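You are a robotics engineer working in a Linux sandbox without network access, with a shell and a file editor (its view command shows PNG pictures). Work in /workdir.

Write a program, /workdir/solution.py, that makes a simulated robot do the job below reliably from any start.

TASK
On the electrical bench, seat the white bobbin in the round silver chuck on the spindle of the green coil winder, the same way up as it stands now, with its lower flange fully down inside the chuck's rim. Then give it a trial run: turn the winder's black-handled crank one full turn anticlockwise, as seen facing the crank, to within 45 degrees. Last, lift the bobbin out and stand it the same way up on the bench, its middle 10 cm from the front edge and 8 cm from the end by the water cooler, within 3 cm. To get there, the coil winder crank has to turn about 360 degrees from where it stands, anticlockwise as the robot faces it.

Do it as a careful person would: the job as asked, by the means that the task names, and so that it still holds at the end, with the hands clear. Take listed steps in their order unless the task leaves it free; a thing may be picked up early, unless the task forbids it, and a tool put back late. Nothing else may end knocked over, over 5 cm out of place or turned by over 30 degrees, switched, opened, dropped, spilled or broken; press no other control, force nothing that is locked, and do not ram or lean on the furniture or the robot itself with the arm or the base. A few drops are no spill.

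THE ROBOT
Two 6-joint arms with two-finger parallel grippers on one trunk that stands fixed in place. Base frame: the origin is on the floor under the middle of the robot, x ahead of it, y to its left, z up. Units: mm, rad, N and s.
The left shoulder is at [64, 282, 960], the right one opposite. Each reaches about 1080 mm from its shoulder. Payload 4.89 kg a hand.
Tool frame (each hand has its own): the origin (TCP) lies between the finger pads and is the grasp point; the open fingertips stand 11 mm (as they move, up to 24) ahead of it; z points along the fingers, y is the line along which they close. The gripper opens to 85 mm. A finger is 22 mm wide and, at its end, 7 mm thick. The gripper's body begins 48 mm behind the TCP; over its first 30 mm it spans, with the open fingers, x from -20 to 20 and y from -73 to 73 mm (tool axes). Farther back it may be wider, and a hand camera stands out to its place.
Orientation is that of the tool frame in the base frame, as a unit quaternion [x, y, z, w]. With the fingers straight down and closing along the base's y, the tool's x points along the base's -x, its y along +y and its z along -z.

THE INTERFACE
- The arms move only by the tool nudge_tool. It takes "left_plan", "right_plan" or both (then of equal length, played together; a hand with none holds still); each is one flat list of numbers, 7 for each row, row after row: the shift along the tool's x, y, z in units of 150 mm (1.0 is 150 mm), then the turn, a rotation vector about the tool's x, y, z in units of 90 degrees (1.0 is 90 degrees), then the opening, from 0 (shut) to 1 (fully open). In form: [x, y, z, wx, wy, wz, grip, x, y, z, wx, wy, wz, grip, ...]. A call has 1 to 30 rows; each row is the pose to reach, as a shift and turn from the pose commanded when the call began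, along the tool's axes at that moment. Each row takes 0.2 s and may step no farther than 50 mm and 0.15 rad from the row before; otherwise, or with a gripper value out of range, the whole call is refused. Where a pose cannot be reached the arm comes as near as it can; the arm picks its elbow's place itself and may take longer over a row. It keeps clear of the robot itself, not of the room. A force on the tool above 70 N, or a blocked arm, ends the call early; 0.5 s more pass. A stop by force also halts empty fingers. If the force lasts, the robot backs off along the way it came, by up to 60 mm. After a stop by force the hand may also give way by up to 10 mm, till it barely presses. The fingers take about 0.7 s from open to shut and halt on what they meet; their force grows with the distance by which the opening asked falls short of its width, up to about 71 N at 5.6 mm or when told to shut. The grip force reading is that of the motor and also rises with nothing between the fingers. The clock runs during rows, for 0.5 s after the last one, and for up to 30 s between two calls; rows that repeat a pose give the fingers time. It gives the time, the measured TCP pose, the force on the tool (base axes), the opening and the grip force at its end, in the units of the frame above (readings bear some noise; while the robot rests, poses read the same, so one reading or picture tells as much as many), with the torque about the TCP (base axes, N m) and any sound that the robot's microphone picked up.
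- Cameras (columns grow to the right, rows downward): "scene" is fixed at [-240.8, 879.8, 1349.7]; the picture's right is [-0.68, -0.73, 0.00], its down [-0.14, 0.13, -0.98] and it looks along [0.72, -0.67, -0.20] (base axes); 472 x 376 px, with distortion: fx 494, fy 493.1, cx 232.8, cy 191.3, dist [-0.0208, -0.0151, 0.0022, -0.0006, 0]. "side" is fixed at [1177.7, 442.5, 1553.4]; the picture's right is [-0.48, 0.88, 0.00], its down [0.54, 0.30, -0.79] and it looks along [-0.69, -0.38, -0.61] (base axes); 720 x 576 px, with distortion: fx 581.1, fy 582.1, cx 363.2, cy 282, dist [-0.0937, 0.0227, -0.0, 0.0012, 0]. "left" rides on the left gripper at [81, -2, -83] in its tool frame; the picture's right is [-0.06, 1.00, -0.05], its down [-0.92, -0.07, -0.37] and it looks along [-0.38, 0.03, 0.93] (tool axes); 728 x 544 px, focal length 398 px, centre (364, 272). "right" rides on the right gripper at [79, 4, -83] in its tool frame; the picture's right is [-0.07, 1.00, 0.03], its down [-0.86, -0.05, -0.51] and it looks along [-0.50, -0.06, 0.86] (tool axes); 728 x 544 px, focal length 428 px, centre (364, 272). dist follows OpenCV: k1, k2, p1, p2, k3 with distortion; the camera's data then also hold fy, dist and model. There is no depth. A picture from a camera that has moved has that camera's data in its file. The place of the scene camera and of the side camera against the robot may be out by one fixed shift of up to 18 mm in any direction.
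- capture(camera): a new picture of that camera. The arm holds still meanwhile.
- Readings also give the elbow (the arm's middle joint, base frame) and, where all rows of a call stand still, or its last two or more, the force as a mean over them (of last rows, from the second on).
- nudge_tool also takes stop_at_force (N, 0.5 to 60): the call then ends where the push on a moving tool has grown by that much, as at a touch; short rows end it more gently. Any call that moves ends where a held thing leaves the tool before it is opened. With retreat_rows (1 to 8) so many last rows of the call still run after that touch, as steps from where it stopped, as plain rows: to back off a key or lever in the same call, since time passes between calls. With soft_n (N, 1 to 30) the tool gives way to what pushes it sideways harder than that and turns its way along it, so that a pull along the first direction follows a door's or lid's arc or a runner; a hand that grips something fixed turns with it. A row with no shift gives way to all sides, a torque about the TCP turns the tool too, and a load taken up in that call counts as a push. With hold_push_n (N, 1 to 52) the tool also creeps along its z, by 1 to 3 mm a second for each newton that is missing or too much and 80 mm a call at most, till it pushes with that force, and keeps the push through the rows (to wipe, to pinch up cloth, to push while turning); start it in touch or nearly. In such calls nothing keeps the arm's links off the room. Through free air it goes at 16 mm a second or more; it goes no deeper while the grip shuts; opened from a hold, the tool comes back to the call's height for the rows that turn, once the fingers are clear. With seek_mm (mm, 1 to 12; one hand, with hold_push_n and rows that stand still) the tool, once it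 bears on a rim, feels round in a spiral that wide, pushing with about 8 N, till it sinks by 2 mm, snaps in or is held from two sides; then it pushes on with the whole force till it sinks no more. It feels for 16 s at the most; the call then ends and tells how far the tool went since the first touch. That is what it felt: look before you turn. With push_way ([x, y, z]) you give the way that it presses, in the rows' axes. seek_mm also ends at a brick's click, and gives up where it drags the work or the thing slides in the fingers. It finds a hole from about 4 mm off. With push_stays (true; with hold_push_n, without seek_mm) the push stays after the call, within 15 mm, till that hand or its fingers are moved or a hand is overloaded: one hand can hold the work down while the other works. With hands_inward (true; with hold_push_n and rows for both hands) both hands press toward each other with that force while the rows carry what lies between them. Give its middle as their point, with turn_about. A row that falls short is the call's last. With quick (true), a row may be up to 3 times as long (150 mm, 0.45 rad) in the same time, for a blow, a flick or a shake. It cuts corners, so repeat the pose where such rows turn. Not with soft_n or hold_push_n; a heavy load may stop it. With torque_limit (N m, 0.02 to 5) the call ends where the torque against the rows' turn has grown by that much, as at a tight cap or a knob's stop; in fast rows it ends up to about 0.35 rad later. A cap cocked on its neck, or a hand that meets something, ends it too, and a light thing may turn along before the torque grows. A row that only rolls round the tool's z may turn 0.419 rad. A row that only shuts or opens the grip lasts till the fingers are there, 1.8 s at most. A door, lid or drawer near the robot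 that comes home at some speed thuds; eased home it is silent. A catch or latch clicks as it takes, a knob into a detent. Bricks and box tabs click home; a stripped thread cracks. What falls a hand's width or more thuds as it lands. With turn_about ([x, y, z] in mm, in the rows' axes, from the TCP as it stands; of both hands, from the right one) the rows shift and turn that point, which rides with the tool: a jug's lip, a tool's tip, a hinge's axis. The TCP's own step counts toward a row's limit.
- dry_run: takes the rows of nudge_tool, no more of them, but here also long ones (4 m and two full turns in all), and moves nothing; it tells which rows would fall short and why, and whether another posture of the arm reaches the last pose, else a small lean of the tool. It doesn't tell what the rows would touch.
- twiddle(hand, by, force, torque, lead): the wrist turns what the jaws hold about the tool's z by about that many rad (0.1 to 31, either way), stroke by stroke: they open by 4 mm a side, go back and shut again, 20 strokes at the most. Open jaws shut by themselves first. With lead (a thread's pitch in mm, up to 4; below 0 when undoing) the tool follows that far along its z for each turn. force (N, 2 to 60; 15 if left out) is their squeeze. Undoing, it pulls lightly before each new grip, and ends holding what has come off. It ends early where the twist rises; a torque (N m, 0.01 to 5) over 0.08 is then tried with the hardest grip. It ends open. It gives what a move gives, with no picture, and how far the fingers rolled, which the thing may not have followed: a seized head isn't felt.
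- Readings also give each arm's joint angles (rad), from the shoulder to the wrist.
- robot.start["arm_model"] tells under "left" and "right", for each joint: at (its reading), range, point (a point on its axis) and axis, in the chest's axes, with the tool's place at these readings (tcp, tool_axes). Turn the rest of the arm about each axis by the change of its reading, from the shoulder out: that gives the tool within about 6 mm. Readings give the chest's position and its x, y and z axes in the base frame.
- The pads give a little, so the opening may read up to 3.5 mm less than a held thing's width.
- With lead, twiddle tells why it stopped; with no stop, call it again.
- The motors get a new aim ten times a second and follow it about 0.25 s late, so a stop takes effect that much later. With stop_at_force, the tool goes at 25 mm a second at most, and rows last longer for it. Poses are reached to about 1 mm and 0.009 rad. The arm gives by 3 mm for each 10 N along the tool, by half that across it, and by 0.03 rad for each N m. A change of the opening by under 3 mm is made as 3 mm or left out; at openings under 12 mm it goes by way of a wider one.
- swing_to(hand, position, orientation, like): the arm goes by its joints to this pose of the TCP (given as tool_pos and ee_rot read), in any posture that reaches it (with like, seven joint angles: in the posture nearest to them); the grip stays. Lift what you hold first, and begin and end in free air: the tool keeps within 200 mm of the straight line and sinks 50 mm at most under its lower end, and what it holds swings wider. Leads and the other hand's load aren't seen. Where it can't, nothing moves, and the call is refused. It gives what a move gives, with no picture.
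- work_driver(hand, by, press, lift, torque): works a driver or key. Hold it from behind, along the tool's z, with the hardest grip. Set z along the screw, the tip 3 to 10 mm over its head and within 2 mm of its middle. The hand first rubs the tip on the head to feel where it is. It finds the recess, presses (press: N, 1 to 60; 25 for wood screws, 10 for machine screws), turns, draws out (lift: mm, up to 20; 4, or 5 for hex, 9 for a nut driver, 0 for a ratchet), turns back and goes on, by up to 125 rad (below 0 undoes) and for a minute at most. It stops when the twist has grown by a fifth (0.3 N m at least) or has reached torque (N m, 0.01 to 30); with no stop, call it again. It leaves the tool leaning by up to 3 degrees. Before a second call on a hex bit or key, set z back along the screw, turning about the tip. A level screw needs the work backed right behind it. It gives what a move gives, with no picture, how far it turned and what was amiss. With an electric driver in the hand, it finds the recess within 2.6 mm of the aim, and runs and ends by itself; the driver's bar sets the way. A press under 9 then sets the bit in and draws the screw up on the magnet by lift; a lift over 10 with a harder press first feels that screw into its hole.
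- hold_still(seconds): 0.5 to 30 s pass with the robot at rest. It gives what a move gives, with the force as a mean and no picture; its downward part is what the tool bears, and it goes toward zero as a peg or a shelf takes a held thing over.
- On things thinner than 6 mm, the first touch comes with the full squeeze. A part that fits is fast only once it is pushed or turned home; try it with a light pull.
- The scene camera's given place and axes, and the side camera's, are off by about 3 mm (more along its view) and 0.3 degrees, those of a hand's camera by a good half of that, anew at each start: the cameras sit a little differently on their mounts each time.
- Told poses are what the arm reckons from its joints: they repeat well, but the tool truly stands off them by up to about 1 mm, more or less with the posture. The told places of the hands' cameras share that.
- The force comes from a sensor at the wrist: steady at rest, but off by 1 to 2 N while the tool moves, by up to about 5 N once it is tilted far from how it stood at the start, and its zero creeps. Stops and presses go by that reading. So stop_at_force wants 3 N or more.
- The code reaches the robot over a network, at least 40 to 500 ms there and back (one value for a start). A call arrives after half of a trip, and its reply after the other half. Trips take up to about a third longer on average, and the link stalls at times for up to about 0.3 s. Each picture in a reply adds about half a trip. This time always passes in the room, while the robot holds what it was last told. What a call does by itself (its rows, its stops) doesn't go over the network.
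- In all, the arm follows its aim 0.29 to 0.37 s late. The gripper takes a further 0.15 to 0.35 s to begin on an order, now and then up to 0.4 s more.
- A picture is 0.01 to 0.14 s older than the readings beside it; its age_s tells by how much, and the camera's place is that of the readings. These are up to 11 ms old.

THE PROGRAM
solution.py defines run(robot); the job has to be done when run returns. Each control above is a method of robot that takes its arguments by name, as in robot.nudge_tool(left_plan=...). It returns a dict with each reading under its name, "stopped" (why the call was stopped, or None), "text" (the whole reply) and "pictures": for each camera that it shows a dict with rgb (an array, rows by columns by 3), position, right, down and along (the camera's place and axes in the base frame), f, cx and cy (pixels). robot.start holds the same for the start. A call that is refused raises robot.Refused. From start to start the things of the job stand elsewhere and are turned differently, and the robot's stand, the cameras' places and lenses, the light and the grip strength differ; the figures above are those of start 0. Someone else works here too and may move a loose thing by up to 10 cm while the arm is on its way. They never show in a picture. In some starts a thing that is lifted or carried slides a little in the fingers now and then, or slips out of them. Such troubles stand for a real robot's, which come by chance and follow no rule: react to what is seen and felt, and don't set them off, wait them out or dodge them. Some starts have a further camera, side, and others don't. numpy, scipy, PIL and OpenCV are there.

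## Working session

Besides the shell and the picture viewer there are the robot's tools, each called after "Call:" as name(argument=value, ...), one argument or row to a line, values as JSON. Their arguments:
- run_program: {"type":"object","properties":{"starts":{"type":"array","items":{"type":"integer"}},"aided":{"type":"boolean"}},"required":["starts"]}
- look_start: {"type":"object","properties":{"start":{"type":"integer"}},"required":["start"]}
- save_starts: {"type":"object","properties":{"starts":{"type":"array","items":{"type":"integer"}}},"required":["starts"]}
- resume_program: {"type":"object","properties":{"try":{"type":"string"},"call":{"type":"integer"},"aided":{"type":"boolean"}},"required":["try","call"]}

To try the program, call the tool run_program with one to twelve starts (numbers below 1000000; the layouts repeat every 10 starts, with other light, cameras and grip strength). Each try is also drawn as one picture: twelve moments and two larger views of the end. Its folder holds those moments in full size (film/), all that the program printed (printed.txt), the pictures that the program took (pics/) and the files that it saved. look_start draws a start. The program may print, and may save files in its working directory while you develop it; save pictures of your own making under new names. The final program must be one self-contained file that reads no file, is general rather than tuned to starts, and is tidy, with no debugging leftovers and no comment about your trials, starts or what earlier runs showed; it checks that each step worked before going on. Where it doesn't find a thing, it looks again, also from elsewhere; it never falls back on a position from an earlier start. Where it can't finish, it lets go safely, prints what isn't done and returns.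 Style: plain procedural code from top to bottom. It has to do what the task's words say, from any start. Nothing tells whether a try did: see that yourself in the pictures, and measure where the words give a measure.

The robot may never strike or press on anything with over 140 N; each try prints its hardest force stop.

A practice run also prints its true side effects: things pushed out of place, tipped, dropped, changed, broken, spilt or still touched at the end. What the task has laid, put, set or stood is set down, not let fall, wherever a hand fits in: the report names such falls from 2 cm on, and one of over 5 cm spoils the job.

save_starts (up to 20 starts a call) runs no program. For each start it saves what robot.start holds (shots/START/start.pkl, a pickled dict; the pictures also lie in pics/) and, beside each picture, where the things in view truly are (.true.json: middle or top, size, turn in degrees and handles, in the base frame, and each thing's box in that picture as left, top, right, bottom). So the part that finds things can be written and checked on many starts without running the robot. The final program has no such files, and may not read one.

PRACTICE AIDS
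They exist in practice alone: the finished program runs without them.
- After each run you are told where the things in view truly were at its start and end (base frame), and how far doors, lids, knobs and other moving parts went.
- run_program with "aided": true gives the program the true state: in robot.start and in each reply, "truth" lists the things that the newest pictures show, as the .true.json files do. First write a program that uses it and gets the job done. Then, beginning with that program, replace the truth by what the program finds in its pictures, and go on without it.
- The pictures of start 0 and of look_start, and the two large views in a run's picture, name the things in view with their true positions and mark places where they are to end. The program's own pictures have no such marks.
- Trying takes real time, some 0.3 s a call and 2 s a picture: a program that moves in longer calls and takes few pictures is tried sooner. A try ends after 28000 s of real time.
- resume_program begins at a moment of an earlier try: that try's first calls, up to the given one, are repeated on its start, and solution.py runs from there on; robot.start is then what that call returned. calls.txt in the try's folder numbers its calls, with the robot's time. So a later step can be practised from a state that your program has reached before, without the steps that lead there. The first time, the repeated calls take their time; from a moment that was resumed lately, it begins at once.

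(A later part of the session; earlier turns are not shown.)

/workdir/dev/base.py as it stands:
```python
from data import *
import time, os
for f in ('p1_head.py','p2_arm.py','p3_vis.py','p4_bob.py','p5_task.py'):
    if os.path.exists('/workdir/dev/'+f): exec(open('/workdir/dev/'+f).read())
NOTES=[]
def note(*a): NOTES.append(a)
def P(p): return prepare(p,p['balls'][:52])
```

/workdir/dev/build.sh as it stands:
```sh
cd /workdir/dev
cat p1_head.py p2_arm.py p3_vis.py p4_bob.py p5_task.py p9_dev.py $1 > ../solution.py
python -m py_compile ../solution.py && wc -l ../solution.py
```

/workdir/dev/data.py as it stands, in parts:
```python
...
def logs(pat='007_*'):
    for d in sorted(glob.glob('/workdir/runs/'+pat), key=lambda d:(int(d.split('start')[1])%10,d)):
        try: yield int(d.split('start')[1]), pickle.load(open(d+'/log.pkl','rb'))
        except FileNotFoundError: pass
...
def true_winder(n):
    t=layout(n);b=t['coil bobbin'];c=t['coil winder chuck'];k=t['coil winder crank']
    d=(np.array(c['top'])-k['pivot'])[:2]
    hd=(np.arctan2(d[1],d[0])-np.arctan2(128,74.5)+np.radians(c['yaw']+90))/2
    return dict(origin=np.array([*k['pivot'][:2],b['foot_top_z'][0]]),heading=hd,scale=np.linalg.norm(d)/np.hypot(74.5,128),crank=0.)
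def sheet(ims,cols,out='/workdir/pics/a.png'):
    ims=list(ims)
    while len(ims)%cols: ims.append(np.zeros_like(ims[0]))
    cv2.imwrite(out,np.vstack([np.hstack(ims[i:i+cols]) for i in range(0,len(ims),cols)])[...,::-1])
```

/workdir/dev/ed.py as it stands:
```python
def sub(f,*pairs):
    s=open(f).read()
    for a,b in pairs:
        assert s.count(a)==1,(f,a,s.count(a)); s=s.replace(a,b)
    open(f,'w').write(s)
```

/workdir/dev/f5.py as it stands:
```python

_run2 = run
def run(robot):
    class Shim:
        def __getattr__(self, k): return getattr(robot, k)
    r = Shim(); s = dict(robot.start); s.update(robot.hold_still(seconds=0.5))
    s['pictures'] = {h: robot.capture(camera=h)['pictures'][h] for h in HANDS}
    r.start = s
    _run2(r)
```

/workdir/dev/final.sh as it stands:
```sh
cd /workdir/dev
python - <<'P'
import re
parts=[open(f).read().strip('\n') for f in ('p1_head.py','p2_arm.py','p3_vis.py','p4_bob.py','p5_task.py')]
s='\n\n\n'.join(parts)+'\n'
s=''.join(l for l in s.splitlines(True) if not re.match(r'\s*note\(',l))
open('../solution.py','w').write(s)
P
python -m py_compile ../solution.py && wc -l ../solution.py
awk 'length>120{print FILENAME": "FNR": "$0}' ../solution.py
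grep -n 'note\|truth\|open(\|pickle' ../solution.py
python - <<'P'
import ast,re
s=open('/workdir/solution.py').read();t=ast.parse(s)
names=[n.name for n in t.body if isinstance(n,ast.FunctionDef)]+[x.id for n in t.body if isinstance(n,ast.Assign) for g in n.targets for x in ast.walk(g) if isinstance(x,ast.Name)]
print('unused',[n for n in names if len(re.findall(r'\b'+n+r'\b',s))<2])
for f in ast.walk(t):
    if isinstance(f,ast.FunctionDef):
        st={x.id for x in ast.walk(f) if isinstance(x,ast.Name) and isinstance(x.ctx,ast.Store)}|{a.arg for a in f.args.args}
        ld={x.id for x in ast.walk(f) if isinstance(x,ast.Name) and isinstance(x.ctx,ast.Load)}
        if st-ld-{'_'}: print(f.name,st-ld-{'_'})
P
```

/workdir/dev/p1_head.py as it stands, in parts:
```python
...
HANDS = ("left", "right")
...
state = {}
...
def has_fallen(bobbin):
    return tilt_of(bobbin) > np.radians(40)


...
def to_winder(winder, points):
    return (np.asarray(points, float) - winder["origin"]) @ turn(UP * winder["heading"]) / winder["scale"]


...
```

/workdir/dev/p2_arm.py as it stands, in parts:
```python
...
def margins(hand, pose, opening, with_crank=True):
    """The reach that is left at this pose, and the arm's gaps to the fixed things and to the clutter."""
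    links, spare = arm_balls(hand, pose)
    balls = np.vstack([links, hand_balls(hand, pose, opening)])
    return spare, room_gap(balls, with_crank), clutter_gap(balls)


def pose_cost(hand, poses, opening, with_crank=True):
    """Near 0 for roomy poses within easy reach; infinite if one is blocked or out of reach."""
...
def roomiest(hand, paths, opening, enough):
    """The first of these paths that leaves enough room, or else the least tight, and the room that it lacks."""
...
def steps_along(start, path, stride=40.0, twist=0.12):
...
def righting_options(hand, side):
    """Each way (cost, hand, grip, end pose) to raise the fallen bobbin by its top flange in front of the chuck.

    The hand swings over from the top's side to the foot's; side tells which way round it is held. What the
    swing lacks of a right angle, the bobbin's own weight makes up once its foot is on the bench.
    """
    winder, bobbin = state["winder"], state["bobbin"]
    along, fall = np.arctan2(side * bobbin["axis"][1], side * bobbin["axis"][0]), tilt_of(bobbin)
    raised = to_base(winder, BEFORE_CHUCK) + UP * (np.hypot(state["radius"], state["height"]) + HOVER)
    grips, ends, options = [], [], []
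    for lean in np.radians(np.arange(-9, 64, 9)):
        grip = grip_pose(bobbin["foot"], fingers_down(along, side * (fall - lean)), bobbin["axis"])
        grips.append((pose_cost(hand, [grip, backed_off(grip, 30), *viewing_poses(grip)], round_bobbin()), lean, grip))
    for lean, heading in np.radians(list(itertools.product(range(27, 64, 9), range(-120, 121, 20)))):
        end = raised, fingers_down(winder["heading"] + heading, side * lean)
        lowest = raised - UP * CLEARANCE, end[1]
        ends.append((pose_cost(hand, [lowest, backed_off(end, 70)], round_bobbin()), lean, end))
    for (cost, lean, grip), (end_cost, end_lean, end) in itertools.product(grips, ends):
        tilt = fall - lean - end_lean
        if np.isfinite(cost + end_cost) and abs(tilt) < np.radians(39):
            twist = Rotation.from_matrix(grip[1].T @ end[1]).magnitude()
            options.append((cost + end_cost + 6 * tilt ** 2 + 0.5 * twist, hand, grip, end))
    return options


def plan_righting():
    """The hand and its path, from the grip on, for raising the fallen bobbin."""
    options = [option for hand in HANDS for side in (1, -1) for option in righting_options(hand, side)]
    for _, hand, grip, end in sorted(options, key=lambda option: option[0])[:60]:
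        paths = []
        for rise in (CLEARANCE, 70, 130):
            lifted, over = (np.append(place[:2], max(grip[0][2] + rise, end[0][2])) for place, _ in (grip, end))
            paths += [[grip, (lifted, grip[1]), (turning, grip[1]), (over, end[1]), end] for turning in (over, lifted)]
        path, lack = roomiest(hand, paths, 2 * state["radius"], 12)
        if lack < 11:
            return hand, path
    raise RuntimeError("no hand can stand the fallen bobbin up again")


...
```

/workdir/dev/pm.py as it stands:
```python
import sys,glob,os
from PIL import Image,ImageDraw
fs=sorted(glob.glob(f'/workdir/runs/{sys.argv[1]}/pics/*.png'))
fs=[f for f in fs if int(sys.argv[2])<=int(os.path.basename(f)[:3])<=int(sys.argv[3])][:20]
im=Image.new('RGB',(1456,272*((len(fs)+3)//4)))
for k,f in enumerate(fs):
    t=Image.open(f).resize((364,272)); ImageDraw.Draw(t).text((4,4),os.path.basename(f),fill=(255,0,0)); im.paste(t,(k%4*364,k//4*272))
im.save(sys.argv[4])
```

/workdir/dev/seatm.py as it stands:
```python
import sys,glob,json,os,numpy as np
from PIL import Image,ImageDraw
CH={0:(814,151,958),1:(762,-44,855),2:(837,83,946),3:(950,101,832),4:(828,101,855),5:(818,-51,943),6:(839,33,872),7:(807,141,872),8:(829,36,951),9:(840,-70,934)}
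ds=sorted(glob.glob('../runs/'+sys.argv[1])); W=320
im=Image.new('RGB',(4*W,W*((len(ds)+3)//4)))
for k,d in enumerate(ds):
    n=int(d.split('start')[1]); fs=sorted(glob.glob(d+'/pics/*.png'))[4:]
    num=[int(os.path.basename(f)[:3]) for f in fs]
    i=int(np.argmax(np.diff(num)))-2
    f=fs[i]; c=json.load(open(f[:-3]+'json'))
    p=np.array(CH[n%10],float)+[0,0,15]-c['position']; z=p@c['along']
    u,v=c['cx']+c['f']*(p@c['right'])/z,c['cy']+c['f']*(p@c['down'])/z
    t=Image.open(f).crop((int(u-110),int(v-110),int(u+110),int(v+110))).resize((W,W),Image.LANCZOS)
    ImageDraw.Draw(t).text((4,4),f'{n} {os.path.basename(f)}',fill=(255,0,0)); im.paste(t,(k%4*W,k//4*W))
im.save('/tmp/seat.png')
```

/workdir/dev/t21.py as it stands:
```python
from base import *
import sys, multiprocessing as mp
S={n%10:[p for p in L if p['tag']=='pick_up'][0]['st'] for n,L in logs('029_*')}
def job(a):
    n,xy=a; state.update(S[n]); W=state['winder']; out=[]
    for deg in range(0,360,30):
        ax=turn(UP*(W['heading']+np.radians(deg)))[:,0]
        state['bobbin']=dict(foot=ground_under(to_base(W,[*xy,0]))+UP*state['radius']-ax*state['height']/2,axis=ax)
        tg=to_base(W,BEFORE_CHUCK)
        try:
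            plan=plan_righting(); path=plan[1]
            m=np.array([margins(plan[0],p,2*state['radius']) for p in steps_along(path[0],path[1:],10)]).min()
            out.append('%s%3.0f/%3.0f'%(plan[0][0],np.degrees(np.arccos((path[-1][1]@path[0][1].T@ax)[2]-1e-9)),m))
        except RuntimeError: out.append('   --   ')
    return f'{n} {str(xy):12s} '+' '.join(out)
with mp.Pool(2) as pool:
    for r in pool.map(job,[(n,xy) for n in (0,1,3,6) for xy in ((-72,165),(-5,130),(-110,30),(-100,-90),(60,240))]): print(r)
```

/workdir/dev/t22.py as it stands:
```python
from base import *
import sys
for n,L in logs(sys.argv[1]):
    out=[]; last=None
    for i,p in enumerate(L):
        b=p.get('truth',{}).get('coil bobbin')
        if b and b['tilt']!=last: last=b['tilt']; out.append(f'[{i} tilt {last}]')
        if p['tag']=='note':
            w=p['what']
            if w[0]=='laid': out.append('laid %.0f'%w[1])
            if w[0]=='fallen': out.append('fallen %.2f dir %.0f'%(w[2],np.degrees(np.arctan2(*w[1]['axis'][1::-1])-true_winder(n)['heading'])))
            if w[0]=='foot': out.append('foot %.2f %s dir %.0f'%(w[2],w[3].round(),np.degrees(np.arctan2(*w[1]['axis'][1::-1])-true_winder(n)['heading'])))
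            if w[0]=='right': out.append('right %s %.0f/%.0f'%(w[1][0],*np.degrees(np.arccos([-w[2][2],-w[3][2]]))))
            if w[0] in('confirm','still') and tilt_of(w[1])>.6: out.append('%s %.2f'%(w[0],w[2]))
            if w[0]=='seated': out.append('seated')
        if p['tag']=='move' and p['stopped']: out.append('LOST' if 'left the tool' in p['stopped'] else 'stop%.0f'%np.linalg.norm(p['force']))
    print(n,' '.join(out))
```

Call:
resume_program(
  try="032_start669746",
  call=61,
  aided=true,
)

```text
start 669746: the program ran to its end; ended at 190 s after 45 calls; force stops 0; side effects: none; picture: runs/036_start669746/film.png
truly, at the start (base frame, mm): coil bobbin middle [652.0, 62.0, 846.0], turned 10.0 degrees; coil winder chuck top [839.0, 33.0, 872.0], turned -89.0 degrees; coil winder crank middle [750.0, -85.0, 935.0], turned to -0.0 degrees (shut 0.0, open 360.0); cartridge fuse middle [722.0, 230.0, 859.0], turned -115.0 degrees; cartridge fuse middle [716.0, 321.0, 859.0], turned -89.0 degrees; cartridge fuse middle [715.0, 372.0, 859.0], turned -89.0 degrees; coil winder zero button middle [823.0, -83.0, 961.0], slid to -0.0 (shut 0.0, open 4.0); cartridge fuse middle [714.0, 424.0, 859.0], turned -89.0 degrees; coil winder spindle middle [839.0, 33.0, 870.0], turned to -0.0 degrees (shut 0.0, open 360.0)
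truly, at the end (base frame, mm): coil bobbin middle [699.0, 111.0, 851.0], turned 76.0 degrees; coil winder chuck top [839.0, 33.0, 872.0], turned -89.0 degrees; coil winder crank middle [750.0, -85.0, 935.0], turned to -0.0 degrees (shut 0.0, open 360.0)
truly, parts that move: coil winder crank turns from 0 (shut) to 360 (open) degrees: -0 at the start, -0 to -0 on the way, -0 at the end; coil winder zero button slides from 0 (shut) to 4 (open) mm: -0 at the start, -0 to -0 on the way, -0 at the end; coil winder spindle turns from 0 (shut) to 360 (open) degrees: -0 at the start, -0 to -0 on the way, -0 at the end; coil winder supply spool turns from 0 (shut) to 360 (open) degrees: 0 at the start, 0 to 0 on the way, 0 at the end; fuse tester test button slides from 0 (shut) to 4 (open) mm: -0 at the start, -0 to -0 on the way, -0 at the end; electrical bench pliers drawer slides from 0 (shut) to 313 (open) mm: 0 at the start, 0 to 0 on the way, 0 at the end; electrical bench bobbins drawer slides from 0 (shut) to 313 (open) mm: 0 at the start, 0 to 0 on the way, 0 at the end
The bobbin has fallen over. Its ends look alike, so its way up is judged from where it lies.
The bobbin has fallen over. Its ends look alike, so its way up is judged from where it lies.
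The bobbin has fallen over. Its ends look alike, so its way up is judged from where it lies.
Not done: seat the bobbin in the chuck; turn the crank; stand the bobbin on the bench; see that the crank has stayed at one turn. Reason: no hand can stand the fallen bobbin up again
```

```bash
cd /workdir/dev && ls -d ../runs/036*; python t22.py '036_*'
```

```text
../runs/036_start669746
669746 [2 tilt 90] fallen 1.00 dir 170 fallen 1.00 dir 172 right l 54/27 confirm 0.98 still 0.91 still 0.77 LOST fallen 0.71 dir -24 fallen 0.96 dir 172 fallen 0.97 dir 172 right l 54/27 confirm 0.95 still 0.96 still 0.73 LOST fallen 0.54 dir 21 fallen 0.97 dir 164 fallen 0.99 dir 166
```

```bash
cd /workdir/dev && python - <<'E'
from base import *
for n,L in logs('036_*'):
    T=true_winder(n)
    for i,p in enumerate(L):
        if p['tag']=='note' and p['what'][0]=='grip': print(i,p['what'])
        if p['tag']=='move' and p['stopped']: print(i,p['stopped'][:90],'end',to_winder(T,p['end'][0]).round(),p['end'][1][:,2],'path',[to_winder(T,q[0]).round() for q in p['path']],p['width'],p['force'])
        if p['tag'] in('overlook','pick_up') and p['hand']=='left': print(i,to_winder(T,p['truth']['coil bobbin']['centre']).round())
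    p=[p for p in L if 'rgb' in p][-1]; state.update(p['st'])
    state['bobbin']=b=[p['what'][1] for p in L if p['tag']=='note' and p['what'][0]=='fallen'][-1]
    for hand in HANDS:
        o=sorted(righting_options(hand,-1),key=lambda o:o[0]); print(hand,len(o))
        if o: print(o[0][0],np.array(margins(hand,o[0][2],69)),np.array(margins(hand,o[0][3],69)))
    print(to_winder(T,np.c_[state['clutter'].data,np.zeros(state['clutter'].n)])[:,1].min())
E
python pm.py 036_start669746 94 110 /tmp/a.png; ls ../runs/036_start669746/pics/*.png | xargs -n1 basename | tr '\n' ' ' | sed 's/.png//g'
```

```text
2 [-75. 175.  28.]
18 [-75. 175.  28.]
21 [-75. 175.  28.]
23 ('grip', 49.3, 16.6)
24 stopped in row 5 (left hand): the held thing left the tool; the commanded pose is now the  end [-95. 169. 109.] [ 0.8  -0.12 -0.59] path [array([-98., 179., 110.]), array([-88., 111., 110.]), array([-88., 111., 110.]), array([-88., 111.,  63.])] 45.6 [-0.5, -1.7, -1.5]
32 [-78. 174.  28.]
45 [-78. 174.  28.]
48 [-78. 174.  28.]
50 ('grip', 50.3, 18.0)
51 stopped in row 5 (left hand): the held thing left the tool; the commanded pose is now the  end [-102.  175.  108.] [ 0.81 -0.1  -0.58] path [array([-102.,  177.,  110.]), array([-88., 111., 110.]), array([-88., 111., 110.]), array([-88., 111.,  63.])] 47.6 [-0.3, -1.7, -1.8]
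59 [-80. 218.  28.]
left 183
7.479199576260514 [177.81  12.88  -2.44] [146.5   12.09  28.38]
right 76
8.028925474567883 [143.4   12.88  -2.44] [36.75 12.09 28.38]
170.651209159259
079_left 080_right 084_left 085_right 089_left 091_left 094_left 096_left 102_left 106_left 107_right 111_left 113_left 116_left 118_left 124_left 128_left 129_right 
```

```bash
cd /workdir/dev && python - <<'E'
from base import *
ims=[]
for pat in ('036_*','034_start64373'):
  for n,L in logs(pat):
    for i,p in enumerate(L):
        if p['tag']=='note' and p['what'][0]=='grip':
            q=[x for x in L[:i] if 'rgb' in x][-1]; b=q['st']['bobbin']
            if not has_fallen(b): continue
            pos,ax=q['pose']; c=np.array(q['truth']['coil bobbin']['centre'])
            print(n,'flange centre in tool frame',ax.T@(c+b['axis']*(b['height']/2-2)-pos),p['what'])
            ims.append(np.asarray(q['rgb'])[230:540,130:600])
sheet(ims,3,'/tmp/a.png')
E
```

```text
669746 flange centre in tool frame [ 2.76 -0.51  7.81] ('grip', 49.3, 16.6)
669746 flange centre in tool frame [ 2.44 -1.19  7.36] ('grip', 50.3, 18.0)
64373 flange centre in tool frame [-0.3  -0.35  7.88] ('grip', 49.6, 18.4)
```

View /tmp/a.png

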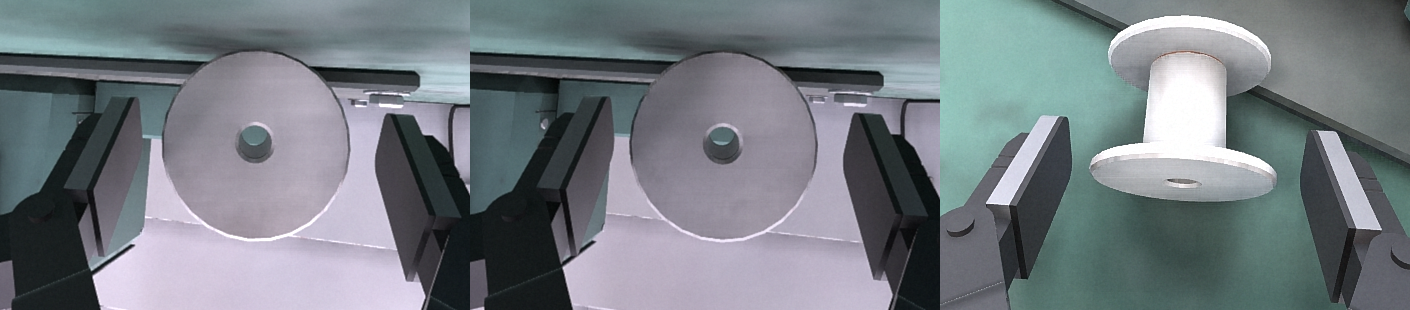

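```bash
cd /workdir/dev && python - <<'E'
from ed import sub
sub('p2_arm.py',('np.arange(-9, 64, 9)','np.arange(-9, 46, 9)'),
('''        path, lack = roomiest(hand, paths, 2 * state["radius"], 12)
        if lack < 11:
''','''        path, _ = roomiest(hand, paths, 2 * state["radius"], 12)
        if pose_cost(hand, steps_along(grip, path, 20.0), 2 * state["radius"]) < 7:
'''))
sub('t21.py',('(0,1,3,6)','(0,3,6)'),(',(-100,-90),(60,240)',''))
E
OMP_NUM_THREADS=1 python t21.py | sed 's/\/ *[0-9-]*//g; s/   --   / -- /g'; sh build.sh f5.py
```

```text
0 (-72, 165)   l 18 l  9 l  9 l  9 l  9 l  0 l  0 l  0 l  9 l 18 l 27 l 18
0 (-5, 130)     --   --   --   --   --  l  0 l  0  --   --   --   --   -- 
0 (-110, 30)    --   --   --  l  0 l  0 l  0 l  0 l  0  --   --   --   -- 
3 (-72, 165)   l 36 l 36 l 36 l 36 l  9 l  0 l  0 l  0 l  9 l 27 l 36 l 36
3 (-5, 130)     --   --   --   --   --  l  0 l  0  --   --   --   --   -- 
3 (-110, 30)    --   --   --  l  0 r  0 l  0 l  0 l  0 r 18  --   --   -- 
6 (-72, 165)   l 27 l 27 l 27 l  9 l  9 l  0 l  0 l  0 l  9 l 27 r 27 l 27
6 (-5, 130)     --   --   --   --   --  l  0 l  0  --   --   --   --   -- 
6 (-110, 30)    --   --   --  l  0 r  0 l  0 l  0 l  0  --   --   --   -- 
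1232 ../solution.py
```

Call:
resume_program(
  try="032_start669746",
  call=61,
  aided=true,
)

```text
start 669746: the program ran to its end; ended at 367 s after 140 calls; force stops 0; side effects: none; picture: runs/037_start669746/film.png
truly, at the start (base frame, mm): coil bobbin middle [652.0, 62.0, 846.0], turned 10.0 degrees; coil winder chuck top [839.0, 33.0, 872.0], turned -89.0 degrees; coil winder crank middle [750.0, -85.0, 935.0], turned to -0.0 degrees (shut 0.0, open 360.0); cartridge fuse middle [722.0, 230.0, 859.0], turned -115.0 degrees; cartridge fuse middle [716.0, 321.0, 859.0], turned -89.0 degrees; cartridge fuse middle [715.0, 372.0, 859.0], turned -89.0 degrees; coil winder zero button middle [823.0, -83.0, 961.0], slid to -0.0 (shut 0.0, open 4.0); cartridge fuse middle [714.0, 424.0, 859.0], turned -89.0 degrees; coil winder spindle middle [839.0, 33.0, 870.0], turned to -0.0 degrees (shut 0.0, open 360.0)
truly, at the end (base frame, mm): coil bobbin middle [701.0, -179.0, 846.0], turned -95.0 degrees; coil winder chuck top [839.0, 33.0, 872.0], turned -89.0 degrees; coil winder crank middle [750.0, -85.0, 935.0], turned to 358.9 degrees (shut 0.0, open 360.0)
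truly, parts that move: coil winder crank turns from 0 (shut) to 360 (open) degrees: -0 at the start, -0.1 to 358.9 on the way, 358.9 at the end; coil winder zero button slides from 0 (shut) to 4 (open) mm: -0 at the start, -0 to -0 on the way, -0 at the end; coil winder spindle turns from 0 (shut) to 360 (open) degrees: -0 at the start, -0.4 to 1435.8 on the way, 1435.8 at the end; coil winder supply spool turns from 0 (shut) to 360 (open) degrees: 0 at the start, 0 to 536.6 on the way, 536.6 at the end; electrical bench pliers drawer slides from 0 (shut) to 313 (open) mm: 0 at the start, 0 to 0 on the way, 0 at the end; fuse tester test button slides from 0 (shut) to 4 (open) mm: -0 at the start, -0 to -0 on the way, -0 at the end; electrical bench bobbins drawer slides from 0 (shut) to 313 (open) mm: 0 at the start, 0 to 0 on the way, 0 at the end
The bobbin has fallen over. Its ends look alike, so its way up is judged from where it lies.
```

```bash
cd /workdir/dev && python t22.py '037_*'
```

```text
669746 [2 tilt 90] fallen 1.00 dir 173 fallen 0.99 dir 171 right l 45/36 confirm 0.99 still 0.98 still 0.75 stop2 [28 tilt 0] LOST stop1 seated [154 tilt 1] stop1 [163 tilt 0]
```

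```bash
cd /workdir/dev && sh final.sh && cp ../solution.py final_v3.py
```

```text
1181 ../solution.py
unused ['run']
```

Call:
run_program(
  starts=[720410,731521,742632,753743,764854,775965,786076,797187,808298,819309,820411,831524],
)

```text
start 720410: the program ran to its end; ended at 206 s after 103 calls; force stops 0; side effects: none; picture: runs/038_start720410/film.png
truly, at the start (base frame, mm): coil bobbin middle [783.0, 302.0, 929.0], turned -149.0 degrees; coil winder chuck top [814.0, 151.0, 958.0], turned -86.0 degrees; coil winder crank middle [720.0, 16.0, 1028.0], turned to -0.0 degrees (shut 0.0, open 360.0); cartridge fuse middle [683.0, 373.0, 944.0], turned -60.0 degrees; cartridge fuse middle [663.0, 467.0, 944.0], turned -86.0 degrees; cartridge fuse middle [659.0, 522.0, 944.0], turned -86.0 degrees; coil winder zero button middle [801.0, 22.0, 1058.0], slid to -0.0 (shut 0.0, open 4.0); coil winder spindle middle [814.0, 151.0, 956.0], turned to -0.0 degrees (shut 0.0, open 360.0)
truly, at the end (base frame, mm): coil bobbin middle [662.0, -102.0, 929.0], turned -85.0 degrees; coil winder chuck top [814.0, 151.0, 958.0], turned -86.0 degrees; coil winder crank middle [721.0, 15.0, 1028.0], turned to 358.1 degrees (shut 0.0, open 360.0)
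truly, parts that move: coil winder crank turns from 0 (shut) to 360 (open) degrees: -0 at the start, -0.1 to 358.1 on the way, 358.1 at the end; coil winder zero button slides from 0 (shut) to 4 (open) mm: -0 at the start, -0 to -0 on the way, -0 at the end; coil winder spindle turns from 0 (shut) to 360 (open) degrees: -0 at the start, -0.3 to 1432.2 on the way, 1432.2 at the end; coil winder supply spool turns from 0 (shut) to 360 (open) degrees: 0 at the start, 0 to 649.1 on the way, 649.1 at the end; fuse tester test button slides from 0 (shut) to 4 (open) mm: -0 at the start, -0 to -0 on the way, -0 at the end; electrical bench pliers drawer slides from 0 (shut) to 348 (open) mm: 0 at the start, 0 to 0 on the way, 0 at the end; electrical bench bobbins drawer slides from 0 (shut) to 348 (open) mm: 0 at the start, 0 to 0 on the way, 0 at the end

start 731521: the program ran to its end; ended at 211 s after 103 calls; force stops 0; side effects: none; picture: runs/038_start731521/film.png
truly, at the start (base frame, mm): coil bobbin middle [723.0, 106.0, 830.0], turned 111.0 degrees; coil winder chuck top [762.0, -44.0, 855.0], turned -142.0 degrees; coil winder crank middle [616.0, -42.0, 917.0], turned to -0.0 degrees (shut 0.0, open 360.0); electrical bench top top [1593.0, 511.0, 809.0], turned -142.0 degrees; coil winder zero button middle [661.0, -99.0, 943.0], slid to -0.0 (shut 0.0, open 4.0); coil winder spindle middle [762.0, -44.0, 852.0], turned to -0.0 degrees (shut 0.0, open 360.0); coil winder supply spool middle [831.0, -86.0, 852.0], turned to 0.0 degrees (shut 0.0, open 360.0); cartridge fuse middle [879.0, 193.0, 843.0], turned -142.0 degrees; cartridge fuse middle [919.0, 224.0, 843.0], turned -142.0 degrees; cartridge fuse middle [958.0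, 255.0, 843.0], turned -142.0 degrees
truly, at the end (base frame, mm): coil bobbin middle [513.0, -57.0, 830.0], turned 109.0 degrees; coil winder chuck top [762.0, -44.0, 855.0], turned -142.0 degrees; coil winder crank middle [616.0, -43.0, 917.0], turned to 359.5 degrees (shut 0.0, open 360.0); electrical bench top top [1593.0, 511.0, 809.0], turned -142.0 degrees
truly, parts that move: coil winder crank turns from 0 (shut) to 360 (open) degrees: -0 at the start, -0.1 to 359.5 on the way, 359.5 at the end; coil winder zero button slides from 0 (shut) to 4 (open) mm: -0 at the start, -0 to -0 on the way, -0 at the end; coil winder spindle turns from 0 (shut) to 360 (open) degrees: -0 at the start, -0.6 to 1438.1 on the way, 1438.1 at the end; coil winder supply spool turns from 0 (shut) to 360 (open) degrees: 0 at the start, 0 to 663.1 on the way, 663.1 at the end; fuse tester test button slides from 0 (shut) to 4 (open) mm: -0 at the start, -0 to -0 on the way, -0 at the end; electrical bench pliers drawer slides from 0 (shut) to 309 (open) mm: 48.2 at the start, 48.2 to 48.2 on the way, 48.2 at the end

start 742632: the program ran to its end; ended at 274 s after 129 calls; force stops 0; side effects: none; picture: runs/038_start742632/film.png
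truly, at the start (base frame, mm): coil bobbin middle [691.0, 143.0, 918.0], turned 74.0 degrees; coil winder chuck top [837.0, 83.0, 946.0], turned -89.0 degrees; coil winder crank middle [740.0, -45.0, 1014.0], turned to -0.0 degrees (shut 0.0, open 360.0); coil winder zero button middle [819.0, -43.0, 1043.0], slid to -0.0 (shut 0.0, open 4.0); cartridge fuse middle [694.0, 298.0, 932.0], turned -64.0 degrees
truly, at the end (base frame, mm): coil bobbin middle [678.0, -154.0, 918.0], turned 46.0 degrees; coil winder chuck top [837.0, 83.0, 946.0], turned -89.0 degrees; coil winder crank middle [740.0, -45.0, 1014.0], turned to 360.5 degrees (shut 0.0, open 360.0)
truly, parts that move: coil winder crank turns from 0 (shut) to 360 (open) degrees: -0 at the start, -0.6 to 360.5 on the way, 360.5 at the end; coil winder zero button slides from 0 (shut) to 4 (open) mm: -0 at the start, -0 to -0 on the way, -0 at the end; coil winder spindle turns from 0 (shut) to 360 (open) degrees: -0 at the start, -2.2 to 1442.1 on the way, 1442.1 at the end; coil winder supply spool turns from 0 (shut) to 360 (open) degrees: 0 at the start, 0 to 407.9 on the way, 407.9 at the end; fuse tester test button slides from 0 (shut) to 4 (open) mm: -0 at the start, -0 to -0 on the way, -0 at the end; electrical bench pliers drawer slides from 0 (shut) to 340 (open) mm: 0 at the start, 0 to 0 on the way, 0 at the end; electrical bench bobbins drawer slides from 0 (shut) to 340 (open) mm: 0 at the start, 0 to 0 on the way, 0 at the end

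start 753743: the program ran to its end; ended at 211 s after 103 calls; force stops 0; side effects: none; picture: runs/038_start753743/film.png
truly, at the start (base frame, mm): coil bobbin middle [746.0, 114.0, 806.0], turned 136.0 degrees; coil winder chuck top [950.0, 101.0, 832.0], turned -84.0 degrees; coil winder crank middle [873.0, -19.0, 893.0], turned to -0.0 degrees (shut 0.0, open 360.0); cartridge fuse middle [815.0, 323.0, 821.0], turned -84.0 degrees; cartridge fuse middle [810.0, 371.0, 821.0], turned -84.0 degrees; cartridge fuse middle [805.0, 419.0, 821.0], turned -84.0 degrees
truly, at the end (base frame, mm): coil bobbin middle [834.0, -108.0, 806.0], turned 179.0 degrees; coil winder chuck top [950.0, 101.0, 832.0], turned -84.0 degrees; coil winder crank middle [872.0, -17.0, 893.0], turned to 362.8 degrees (shut 0.0, open 360.0)
truly, parts that move: coil winder crank turns from 0 (shut) to 360 (open) degrees: -0 at the start, -0 to 362.8 on the way, 362.8 at the end; coil winder spindle turns from 0 (shut) to 360 (open) degrees: -0 at the start, -0 to 1451.1 on the way, 1451.1 at the end; coil winder supply spool turns from 0 (shut) to 360 (open) degrees: 0 at the start, 0 to 705.4 on the way, 705.4 at the end; coil winder zero button slides from 0 (shut) to 4 (open) mm: -0 at the start, -0 to -0 on the way, -0 at the end; fuse tester test button slides from 0 (shut) to 4 (open) mm: -0 at the start, -0 to -0 on the way, -0 at the end; electrical bench pliers drawer slides from 0 (shut) to 303 (open) mm: 48.1 at the start, 48.1 to 48.1 on the way, 48.1 at the end

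start 764854: the program ran to its end; ended at 207 s after 103 calls; force stops 0; side effects: none; picture: runs/038_start764854/film.png
truly, at the start (base frame, mm): coil bobbin middle [682.0, 184.0, 829.0], turned 106.0 degrees; coil winder chuck top [828.0, 101.0, 855.0], turned -89.0 degrees; coil winder crank middle [738.0, -16.0, 918.0], turned to -0.0 degrees (shut 0.0, open 360.0); coil winder zero button middle [810.0, -15.0, 945.0], slid to -0.0 (shut 0.0, open 4.0); cartridge fuse middle [709.0, 308.0, 844.0], turned -125.0 degrees; cartridge fuse middle [709.0, 390.0, 844.0], turned -89.0 degrees; cartridge fuse middle [708.0, 443.0, 844.0], turned -89.0 degrees; coil winder spindle middle [828.0, 101.0, 853.0], turned to -0.0 degrees (shut 0.0, open 360.0)
truly, at the end (base frame, mm): coil bobbin middle [691.0, -108.0, 829.0], turned 165.0 degrees; coil winder chuck top [828.0, 101.0, 855.0], turned -89.0 degrees; coil winder crank middle [738.0, -15.0, 918.0], turned to 363.1 degrees (shut 0.0, open 360.0)
truly, parts that move: coil winder crank turns from 0 (shut) to 360 (open) degrees: -0 at the start, -0 to 363.1 on the way, 363.1 at the end; coil winder zero button slides from 0 (shut) to 4 (open) mm: -0 at the start, -0 to -0 on the way, -0 at the end; coil winder spindle turns from 0 (shut) to 360 (open) degrees: -0 at the start, -0.2 to 1452.4 on the way, 1452.4 at the end; coil winder supply spool turns from 0 (shut) to 360 (open) degrees: 0 at the start, 0 to 659.9 on the way, 659.9 at the end; fuse tester test button slides from 0 (shut) to 4 (open) mm: -0 at the start, -0 to -0 on the way, -0 at the end; electrical bench pliers drawer slides from 0 (shut) to 313 (open) mm: 59.9 at the start, 59.9 to 59.9 on the way, 59.9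 at the end; electrical bench bobbins drawer slides from 0 (shut) to 313 (open) mm: 0 at the start, 0 to 0 on the way, 0 at the end

start 775965: the program ran to its end; ended at 210 s after 103 calls; force stops 0; side effects: none; picture: runs/038_start775965/film.png
truly, at the start (base frame, mm): coil bobbin middle [663.0, 110.0, 914.0], turned 94.0 degrees; coil winder chuck top [818.0, -51.0, 943.0], turned -95.0 degrees; coil winder crank middle [707.0, -168.0, 1011.0], turned to -0.0 degrees (shut 0.0, open 360.0); coil winder zero button middle [786.0, -174.0, 1040.0], slid to -0.0 (shut 0.0, open 4.0); cartridge fuse middle [714.0, 222.0, 929.0], turned -95.0 degrees; cartridge fuse middle [719.0, 277.0, 929.0], turned -95.0 degrees; cartridge fuse middle [723.0, 332.0, 929.0], turned -95.0 degrees
truly, at the end (base frame, mm): coil bobbin middle [633.0, -271.0, 914.0], turned 77.0 degrees; coil winder chuck top [818.0, -51.0, 943.0], turned -95.0 degrees; coil winder crank middle [707.0, -170.0, 1011.0], turned to 356.3 degrees (shut 0.0, open 360.0)
truly, parts that move: coil winder crank turns from 0 (shut) to 360 (open) degrees: -0 at the start, -0 to 356.3 on the way, 356.3 at the end; coil winder zero button slides from 0 (shut) to 4 (open) mm: -0 at the start, -0 to -0 on the way, -0 at the end; coil winder spindle turns from 0 (shut) to 360 (open) degrees: -0 at the start, -0.2 to 1425 on the way, 1425 at the end; coil winder supply spool turns from 0 (shut) to 360 (open) degrees: 0 at the start, 0 to 457.4 on the way, 457.4 at the end; fuse tester test button slides from 0 (shut) to 4 (open) mm: -0 at the start, -0 to -0 on the way, -0 at the end; electrical bench pliers drawer slides from 0 (shut) to 341 (open) mm: 0 at the start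, 0 to 0 on the way, 0 at the end; electrical bench bobbins drawer slides from 0 (shut) to 341 (open) mm: 0 at the start, 0 to 0 on the way, 0 at the end

start 786076: the program ran to its end; ended at 219 s after 103 calls; force stops 0; side effects: none; picture: runs/038_start786076/film.png
truly, at the start (base frame, mm): coil bobbin middle [652.0, 62.0, 846.0], turned 10.0 degrees; coil winder chuck top [839.0, 33.0, 872.0], turned -89.0 degrees; coil winder crank middle [750.0, -85.0, 935.0], turned to -0.0 degrees (shut 0.0, open 360.0); cartridge fuse middle [722.0, 230.0, 859.0], turned -115.0 degrees; cartridge fuse middle [716.0, 321.0, 859.0], turned -89.0 degrees; cartridge fuse middle [715.0, 372.0, 859.0], turned -89.0 degrees; coil winder zero button middle [823.0, -83.0, 961.0], slid to -0.0 (shut 0.0, open 4.0); cartridge fuse middle [714.0, 424.0, 859.0], turned -89.0 degrees; coil winder spindle middle [839.0, 33.0, 870.0], turned to -0.0 degrees (shut 0.0, open 360.0)
truly, at the end (base frame, mm): coil bobbin middle [701.0, -177.0, 846.0], turned 41.0 degrees; coil winder chuck top [839.0, 33.0, 872.0], turned -89.0 degrees; coil winder crank middle [750.0, -86.0, 935.0], turned to 358.0 degrees (shut 0.0, open 360.0)
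truly, parts that move: coil winder crank turns from 0 (shut) to 360 (open) degrees: -0 at the start, -0 to 358 on the way, 358 at the end; coil winder zero button slides from 0 (shut) to 4 (open) mm: -0 at the start, -0 to -0 on the way, -0 at the end; coil winder spindle turns from 0 (shut) to 360 (open) degrees: -0 at the start, -0.1 to 1431.9 on the way, 1431.9 at the end; coil winder supply spool turns from 0 (shut) to 360 (open) degrees: 0 at the start, 0 to 402.2 on the way, 402.2 at the end; fuse tester test button slides from 0 (shut) to 4 (open) mm: -0 at the start, -0 to -0 on the way, -0 at the end; electrical bench pliers drawer slides from 0 (shut) to 313 (open) mm: 0 at the start, 0 to 0 on the way, 0 at the end; electrical bench bobbins drawer slides from 0 (shut) to 313 (open) mm: 0 at the start, 0 to 0 on the way, 0 at the end

start 797187: the program ran to its end; ended at 214 s after 103 calls; force stops 0; side effects: none; picture: runs/038_start797187/film.png
truly, at the start (base frame, mm): coil bobbin middle [721.0, 266.0, 847.0], turned 128.0 degrees; coil winder chuck top [807.0, 141.0, 872.0], turned -86.0 degrees; coil winder crank middle [722.0, 20.0, 935.0], turned to -0.0 degrees (shut 0.0, open 360.0); coil winder zero button middle [795.0, 24.0, 962.0], slid to -0.0 (shut 0.0, open 4.0); cartridge fuse middle [659.0, 349.0, 861.0], turned -67.0 degrees; cartridge fuse middle [672.0, 427.0, 861.0], turned -86.0 degrees; cartridge fuse middle [669.0, 478.0, 861.0], turned -86.0 degrees; cartridge fuse middle [665.0, 529.0, 861.0], turned -86.0 degrees; coil winder spindle middle [807.0, 141.0, 870.0], turned to -0.0 degrees (shut 0.0, open 360.0)
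truly, at the end (base frame, mm): coil bobbin middle [680.0, -78.0, 847.0], turned -150.0 degrees; coil winder chuck top [807.0, 141.0, 872.0], turned -86.0 degrees; coil winder crank middle [722.0, 18.0, 935.0], turned to 356.9 degrees (shut 0.0, open 360.0)
truly, parts that move: coil winder crank turns from 0 (shut) to 360 (open) degrees: -0 at the start, -0 to 356.9 on the way, 356.9 at the end; coil winder zero button slides from 0 (shut) to 4 (open) mm: -0 at the start, -0 to -0 on the way, -0 at the end; coil winder spindle turns from 0 (shut) to 360 (open) degrees: -0 at the start, -0.1 to 1427.5 on the way, 1427.5 at the end; coil winder supply spool turns from 0 (shut) to 360 (open) degrees: 0 at the start, 0 to 555.9 on the way, 555.9 at the end; fuse tester test button slides from 0 (shut) to 4 (open) mm: -0 at the start, -0 to -0 on the way, -0 at the end; electrical bench pliers drawer slides from 0 (shut) to 315 (open) mm: 60.2 at the start, 60.2 to 60.2 on the way, 60.2 at the end; electrical bench bobbins drawer slides from 0 (shut) to 315 (open) mm: 0 at the start, 0 to 0 on the way, 0 at the end

start 808298: the program ran to its end; ended at 231 s after 103 calls; force stops 0; side effects: none; picture: runs/038_start808298/film.png
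truly, at the start (base frame, mm): coil bobbin middle [613.0, 185.0, 923.0], turned -139.0 degrees; coil winder chuck top [829.0, 36.0, 951.0], turned -92.0 degrees; coil winder crank middle [723.0, -86.0, 1020.0], turned to -0.0 degrees (shut 0.0, open 360.0); cartridge fuse middle [712.0, 306.0, 939.0], turned -92.0 degrees; cartridge fuse middle [714.0, 361.0, 939.0], turned -92.0 degrees; coil winder zero button middle [803.0, -89.0, 1049.0], slid to -0.0 (shut 0.0, open 4.0); cartridge fuse middle [716.0, 415.0, 939.0], turned -92.0 degrees; cartridge fuse middle [718.0, 469.0, 939.0], turned -92.0 degrees
truly, at the end (base frame, mm): coil bobbin middle [655.0, -188.0, 923.0], turned -104.0 degrees; coil winder chuck top [829.0, 36.0, 951.0], turned -92.0 degrees; coil winder crank middle [723.0, -86.0, 1020.0], turned to 360.4 degrees (shut 0.0, open 360.0)
truly, parts that move: coil winder crank turns from 0 (shut) to 360 (open) degrees: -0 at the start, -0 to 360.4 on the way, 360.4 at the end; coil winder zero button slides from 0 (shut) to 4 (open) mm: -0 at the start, -0 to -0 on the way, -0 at the end; coil winder spindle turns from 0 (shut) to 360 (open) degrees: -0 at the start, -0 to 1441.6 on the way, 1441.6 at the end; coil winder supply spool turns from 0 (shut) to 360 (open) degrees: 0 at the start, 0 to 477.3 on the way, 477.3 at the end; fuse tester test button slides from 0 (shut) to 4 (open) mm: -0 at the start, -0 to -0 on the way, -0 at the end; electrical bench pliers drawer slides from 0 (shut) to 343 (open) mm: 30.6 at the start, 30.6 to 30.6 on the way, 30.6 at the end; electrical bench bobbins drawer slides from 0 (shut) to 343 (open) mm: 62.5 at the start, 62.5 to 62.5 on the way, 62.5 at the end

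start 819309: the program ran to its end; ended at 211 s after 103 calls; force stops 0; side effects: none; picture: runs/038_start819309/film.png
truly, at the start (base frame, mm): coil bobbin middle [605.0, -104.0, 906.0], turned -122.0 degrees; coil winder chuck top [840.0, -71.0, 934.0], turned -96.0 degrees; coil winder crank middle [729.0, -183.0, 1001.0], turned to -0.0 degrees (shut 0.0, open 360.0); electrical bench top top [1033.0, 997.0, 884.0], turned -96.0 degrees; coil winder zero button middle [806.0, -191.0, 1030.0], slid to -0.0 (shut 0.0, open 4.0)
truly, at the end (base frame, mm): coil bobbin middle [658.0, -281.0, 906.0], turned -85.0 degrees; coil winder chuck top [840.0, -71.0, 934.0], turned -96.0 degrees; coil winder crank middle [729.0, -183.0, 1001.0], turned to 360.0 degrees (shut 0.0, open 360.0); electrical bench top top [1033.0, 997.0, 884.0], turned -96.0 degrees
truly, parts that move: coil winder crank turns from 0 (shut) to 360 (open) degrees: -0 at the start, -0.3 to 360 on the way, 360 at the end; coil winder zero button slides from 0 (shut) to 4 (open) mm: -0 at the start, -0 to -0 on the way, -0 at the end; coil winder spindle turns from 0 (shut) to 360 (open) degrees: -0 at the start, -1.2 to 1440.1 on the way, 1440.1 at the end; coil winder supply spool turns from 0 (shut) to 360 (open) degrees: 0 at the start, 0 to 630.9 on the way, 630.9 at the end; fuse tester test button slides from 0 (shut) to 4 (open) mm: -0 at the start, -0 to -0 on the way, -0 at the end; electrical bench pliers drawer slides from 0 (shut) to 336 (open) mm: 0 at the start, 0 to 0 on the way, 0 at the end

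start 820411: the program ran to its end; ended at 223 s after 103 calls; force stops 0; side effects: none; picture: runs/038_start820411/film.png
truly, at the start (base frame, mm): coil bobbin middle [723.0, 106.0, 830.0], turned 111.0 degrees; coil winder chuck top [762.0, -44.0, 855.0], turned -142.0 degrees; coil winder crank middle [616.0, -42.0, 917.0], turned to -0.0 degrees (shut 0.0, open 360.0); coil winder zero button middle [661.0, -99.0, 943.0], slid to -0.0 (shut 0.0, open 4.0); coil winder spindle middle [762.0, -44.0, 852.0], turned to -0.0 degrees (shut 0.0, open 360.0); coil winder supply spool middle [831.0, -86.0, 852.0], turned to 0.0 degrees (shut 0.0, open 360.0)
truly, at the end (base frame, mm): coil bobbin middle [515.0, -62.0, 830.0], turned 119.0 degrees; coil winder chuck top [762.0, -44.0, 855.0], turned -142.0 degrees; coil winder crank middle [616.0, -42.0, 917.0], turned to 360.3 degrees (shut 0.0, open 360.0)
truly, parts that move: coil winder crank turns from 0 (shut) to 360 (open) degrees: -0 at the start, -0 to 360.3 on the way, 360.3 at the end; coil winder zero button slides from 0 (shut) to 4 (open) mm: -0 at the start, -0 to -0 on the way, -0 at the end; coil winder spindle turns from 0 (shut) to 360 (open) degrees: -0 at the start, -0 to 1441.1 on the way, 1441.1 at the end; coil winder supply spool turns from 0 (shut) to 360 (open) degrees: 0 at the start, 0 to 649 on the way, 649 at the end; fuse tester test button slides from 0 (shut) to 4 (open) mm: -0 at the start, -0 to -0 on the way, -0 at the end; electrical bench pliers drawer slides from 0 (shut) to 309 (open) mm: 48.2 at the start, 48.2 to 48.2 on the way, 48.2 at the end

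start 831524: the program ran to its end; ended at 228 s after 116 calls; force stops 0; side effects: none; picture: runs/038_start831524/film.png
truly, at the start (base frame, mm): coil bobbin middle [682.0, 184.0, 829.0], turned 106.0 degrees; coil winder chuck top [828.0, 101.0, 855.0], turned -89.0 degrees; coil winder crank middle [738.0, -16.0, 918.0], turned to -0.0 degrees (shut 0.0, open 360.0); cartridge fuse middle [709.0, 308.0, 844.0], turned -125.0 degrees; cartridge fuse middle [709.0, 390.0, 844.0], turned -89.0 degrees; cartridge fuse middle [708.0, 443.0, 844.0], turned -89.0 degrees; cartridge fuse middle [708.0, 495.0, 844.0], turned -89.0 degrees; coil winder zero button middle [810.0, -15.0, 945.0], slid to -0.0 (shut 0.0, open 4.0); fuse tester test button middle [851.0, 450.0, 852.0], slid to -0.0 (shut 0.0, open 4.0); coil winder spindle middle [828.0, 101.0, 853.0], turned to -0.0 degrees (shut 0.0, open 360.0); electrical bench pliers drawer middle [702.0, 388.0, 682.0], slid to 59.9 (shut 0.0, open 313.0)
truly, at the end (base frame, mm): coil bobbin middle [689.0, -110.0, 829.0], turned 137.0 degrees; coil winder chuck top [828.0, 101.0, 855.0], turned -89.0 degrees; coil winder crank middle [738.0, -16.0, 918.0], turned to 359.6 degrees (shut 0.0, open 360.0)
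truly, parts that move: coil winder crank turns from 0 (shut) to 360 (open) degrees: -0 at the start, -0 to 359.6 on the way, 359.6 at the end; coil winder zero button slides from 0 (shut) to 4 (open) mm: -0 at the start, -0 to -0 on the way, -0 at the end; fuse tester test button slides from 0 (shut) to 4 (open) mm: -0 at the start, -0 to -0 on the way, -0 at the end; coil winder spindle turns from 0 (shut) to 360 (open) degrees: -0 at the start, -0 to 1438.5 on the way, 1438.5 at the end; electrical bench pliers drawer slides from 0 (shut) to 313 (open) mm: 59.9 at the start, 59.9 to 59.9 on the way, 59.9 at the end; coil winder supply spool turns from 0 (shut) to 360 (open) degrees: 0 at the start, 0 to 665.9 on the way, 665.9 at the end; electrical bench bobbins drawer slides from 0 (shut) to 313 (open) mm: 0 at the start, 0 to 0 on the way, 0 at the end
```

```bash
cd /workdir/dev; cmp /workdir/solution.py final_v3.py && echo same; python seatm.py '038_*'; ls -d /workdir/*/038_* /workdir/038_* 2>/dev/null; cat pm.py
```

```text
same
/workdir/runs/038_start720410
/workdir/runs/038_start731521
/workdir/runs/038_start742632
/workdir/runs/038_start753743
/workdir/runs/038_start764854
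/workdir/runs/038_start775965
/workdir/runs/038_start786076
/workdir/runs/038_start797187
/workdir/runs/038_start808298
/workdir/runs/038_start819309
/workdir/runs/038_start820411
/workdir/runs/038_start831524
import sys,glob,os
from PIL import Image,ImageDraw
fs=sorted(glob.glob(f'/workdir/runs/{sys.argv[1]}/pics/*.png'))
fs=[f for f in fs if int(sys.argv[2])<=int(os.path.basename(f)[:3])<=int(sys.argv[3])][:20]
im=Image.new('RGB',(1456,272*((len(fs)+3)//4)))
for k,f in enumerate(fs):
    t=Image.open(f).resize((364,272)); ImageDraw.Draw(t).text((4,4),os.path.basename(f),fill=(255,0,0)); im.paste(t,(k%4*364,k//4*272))
im.save(sys.argv[4])
```

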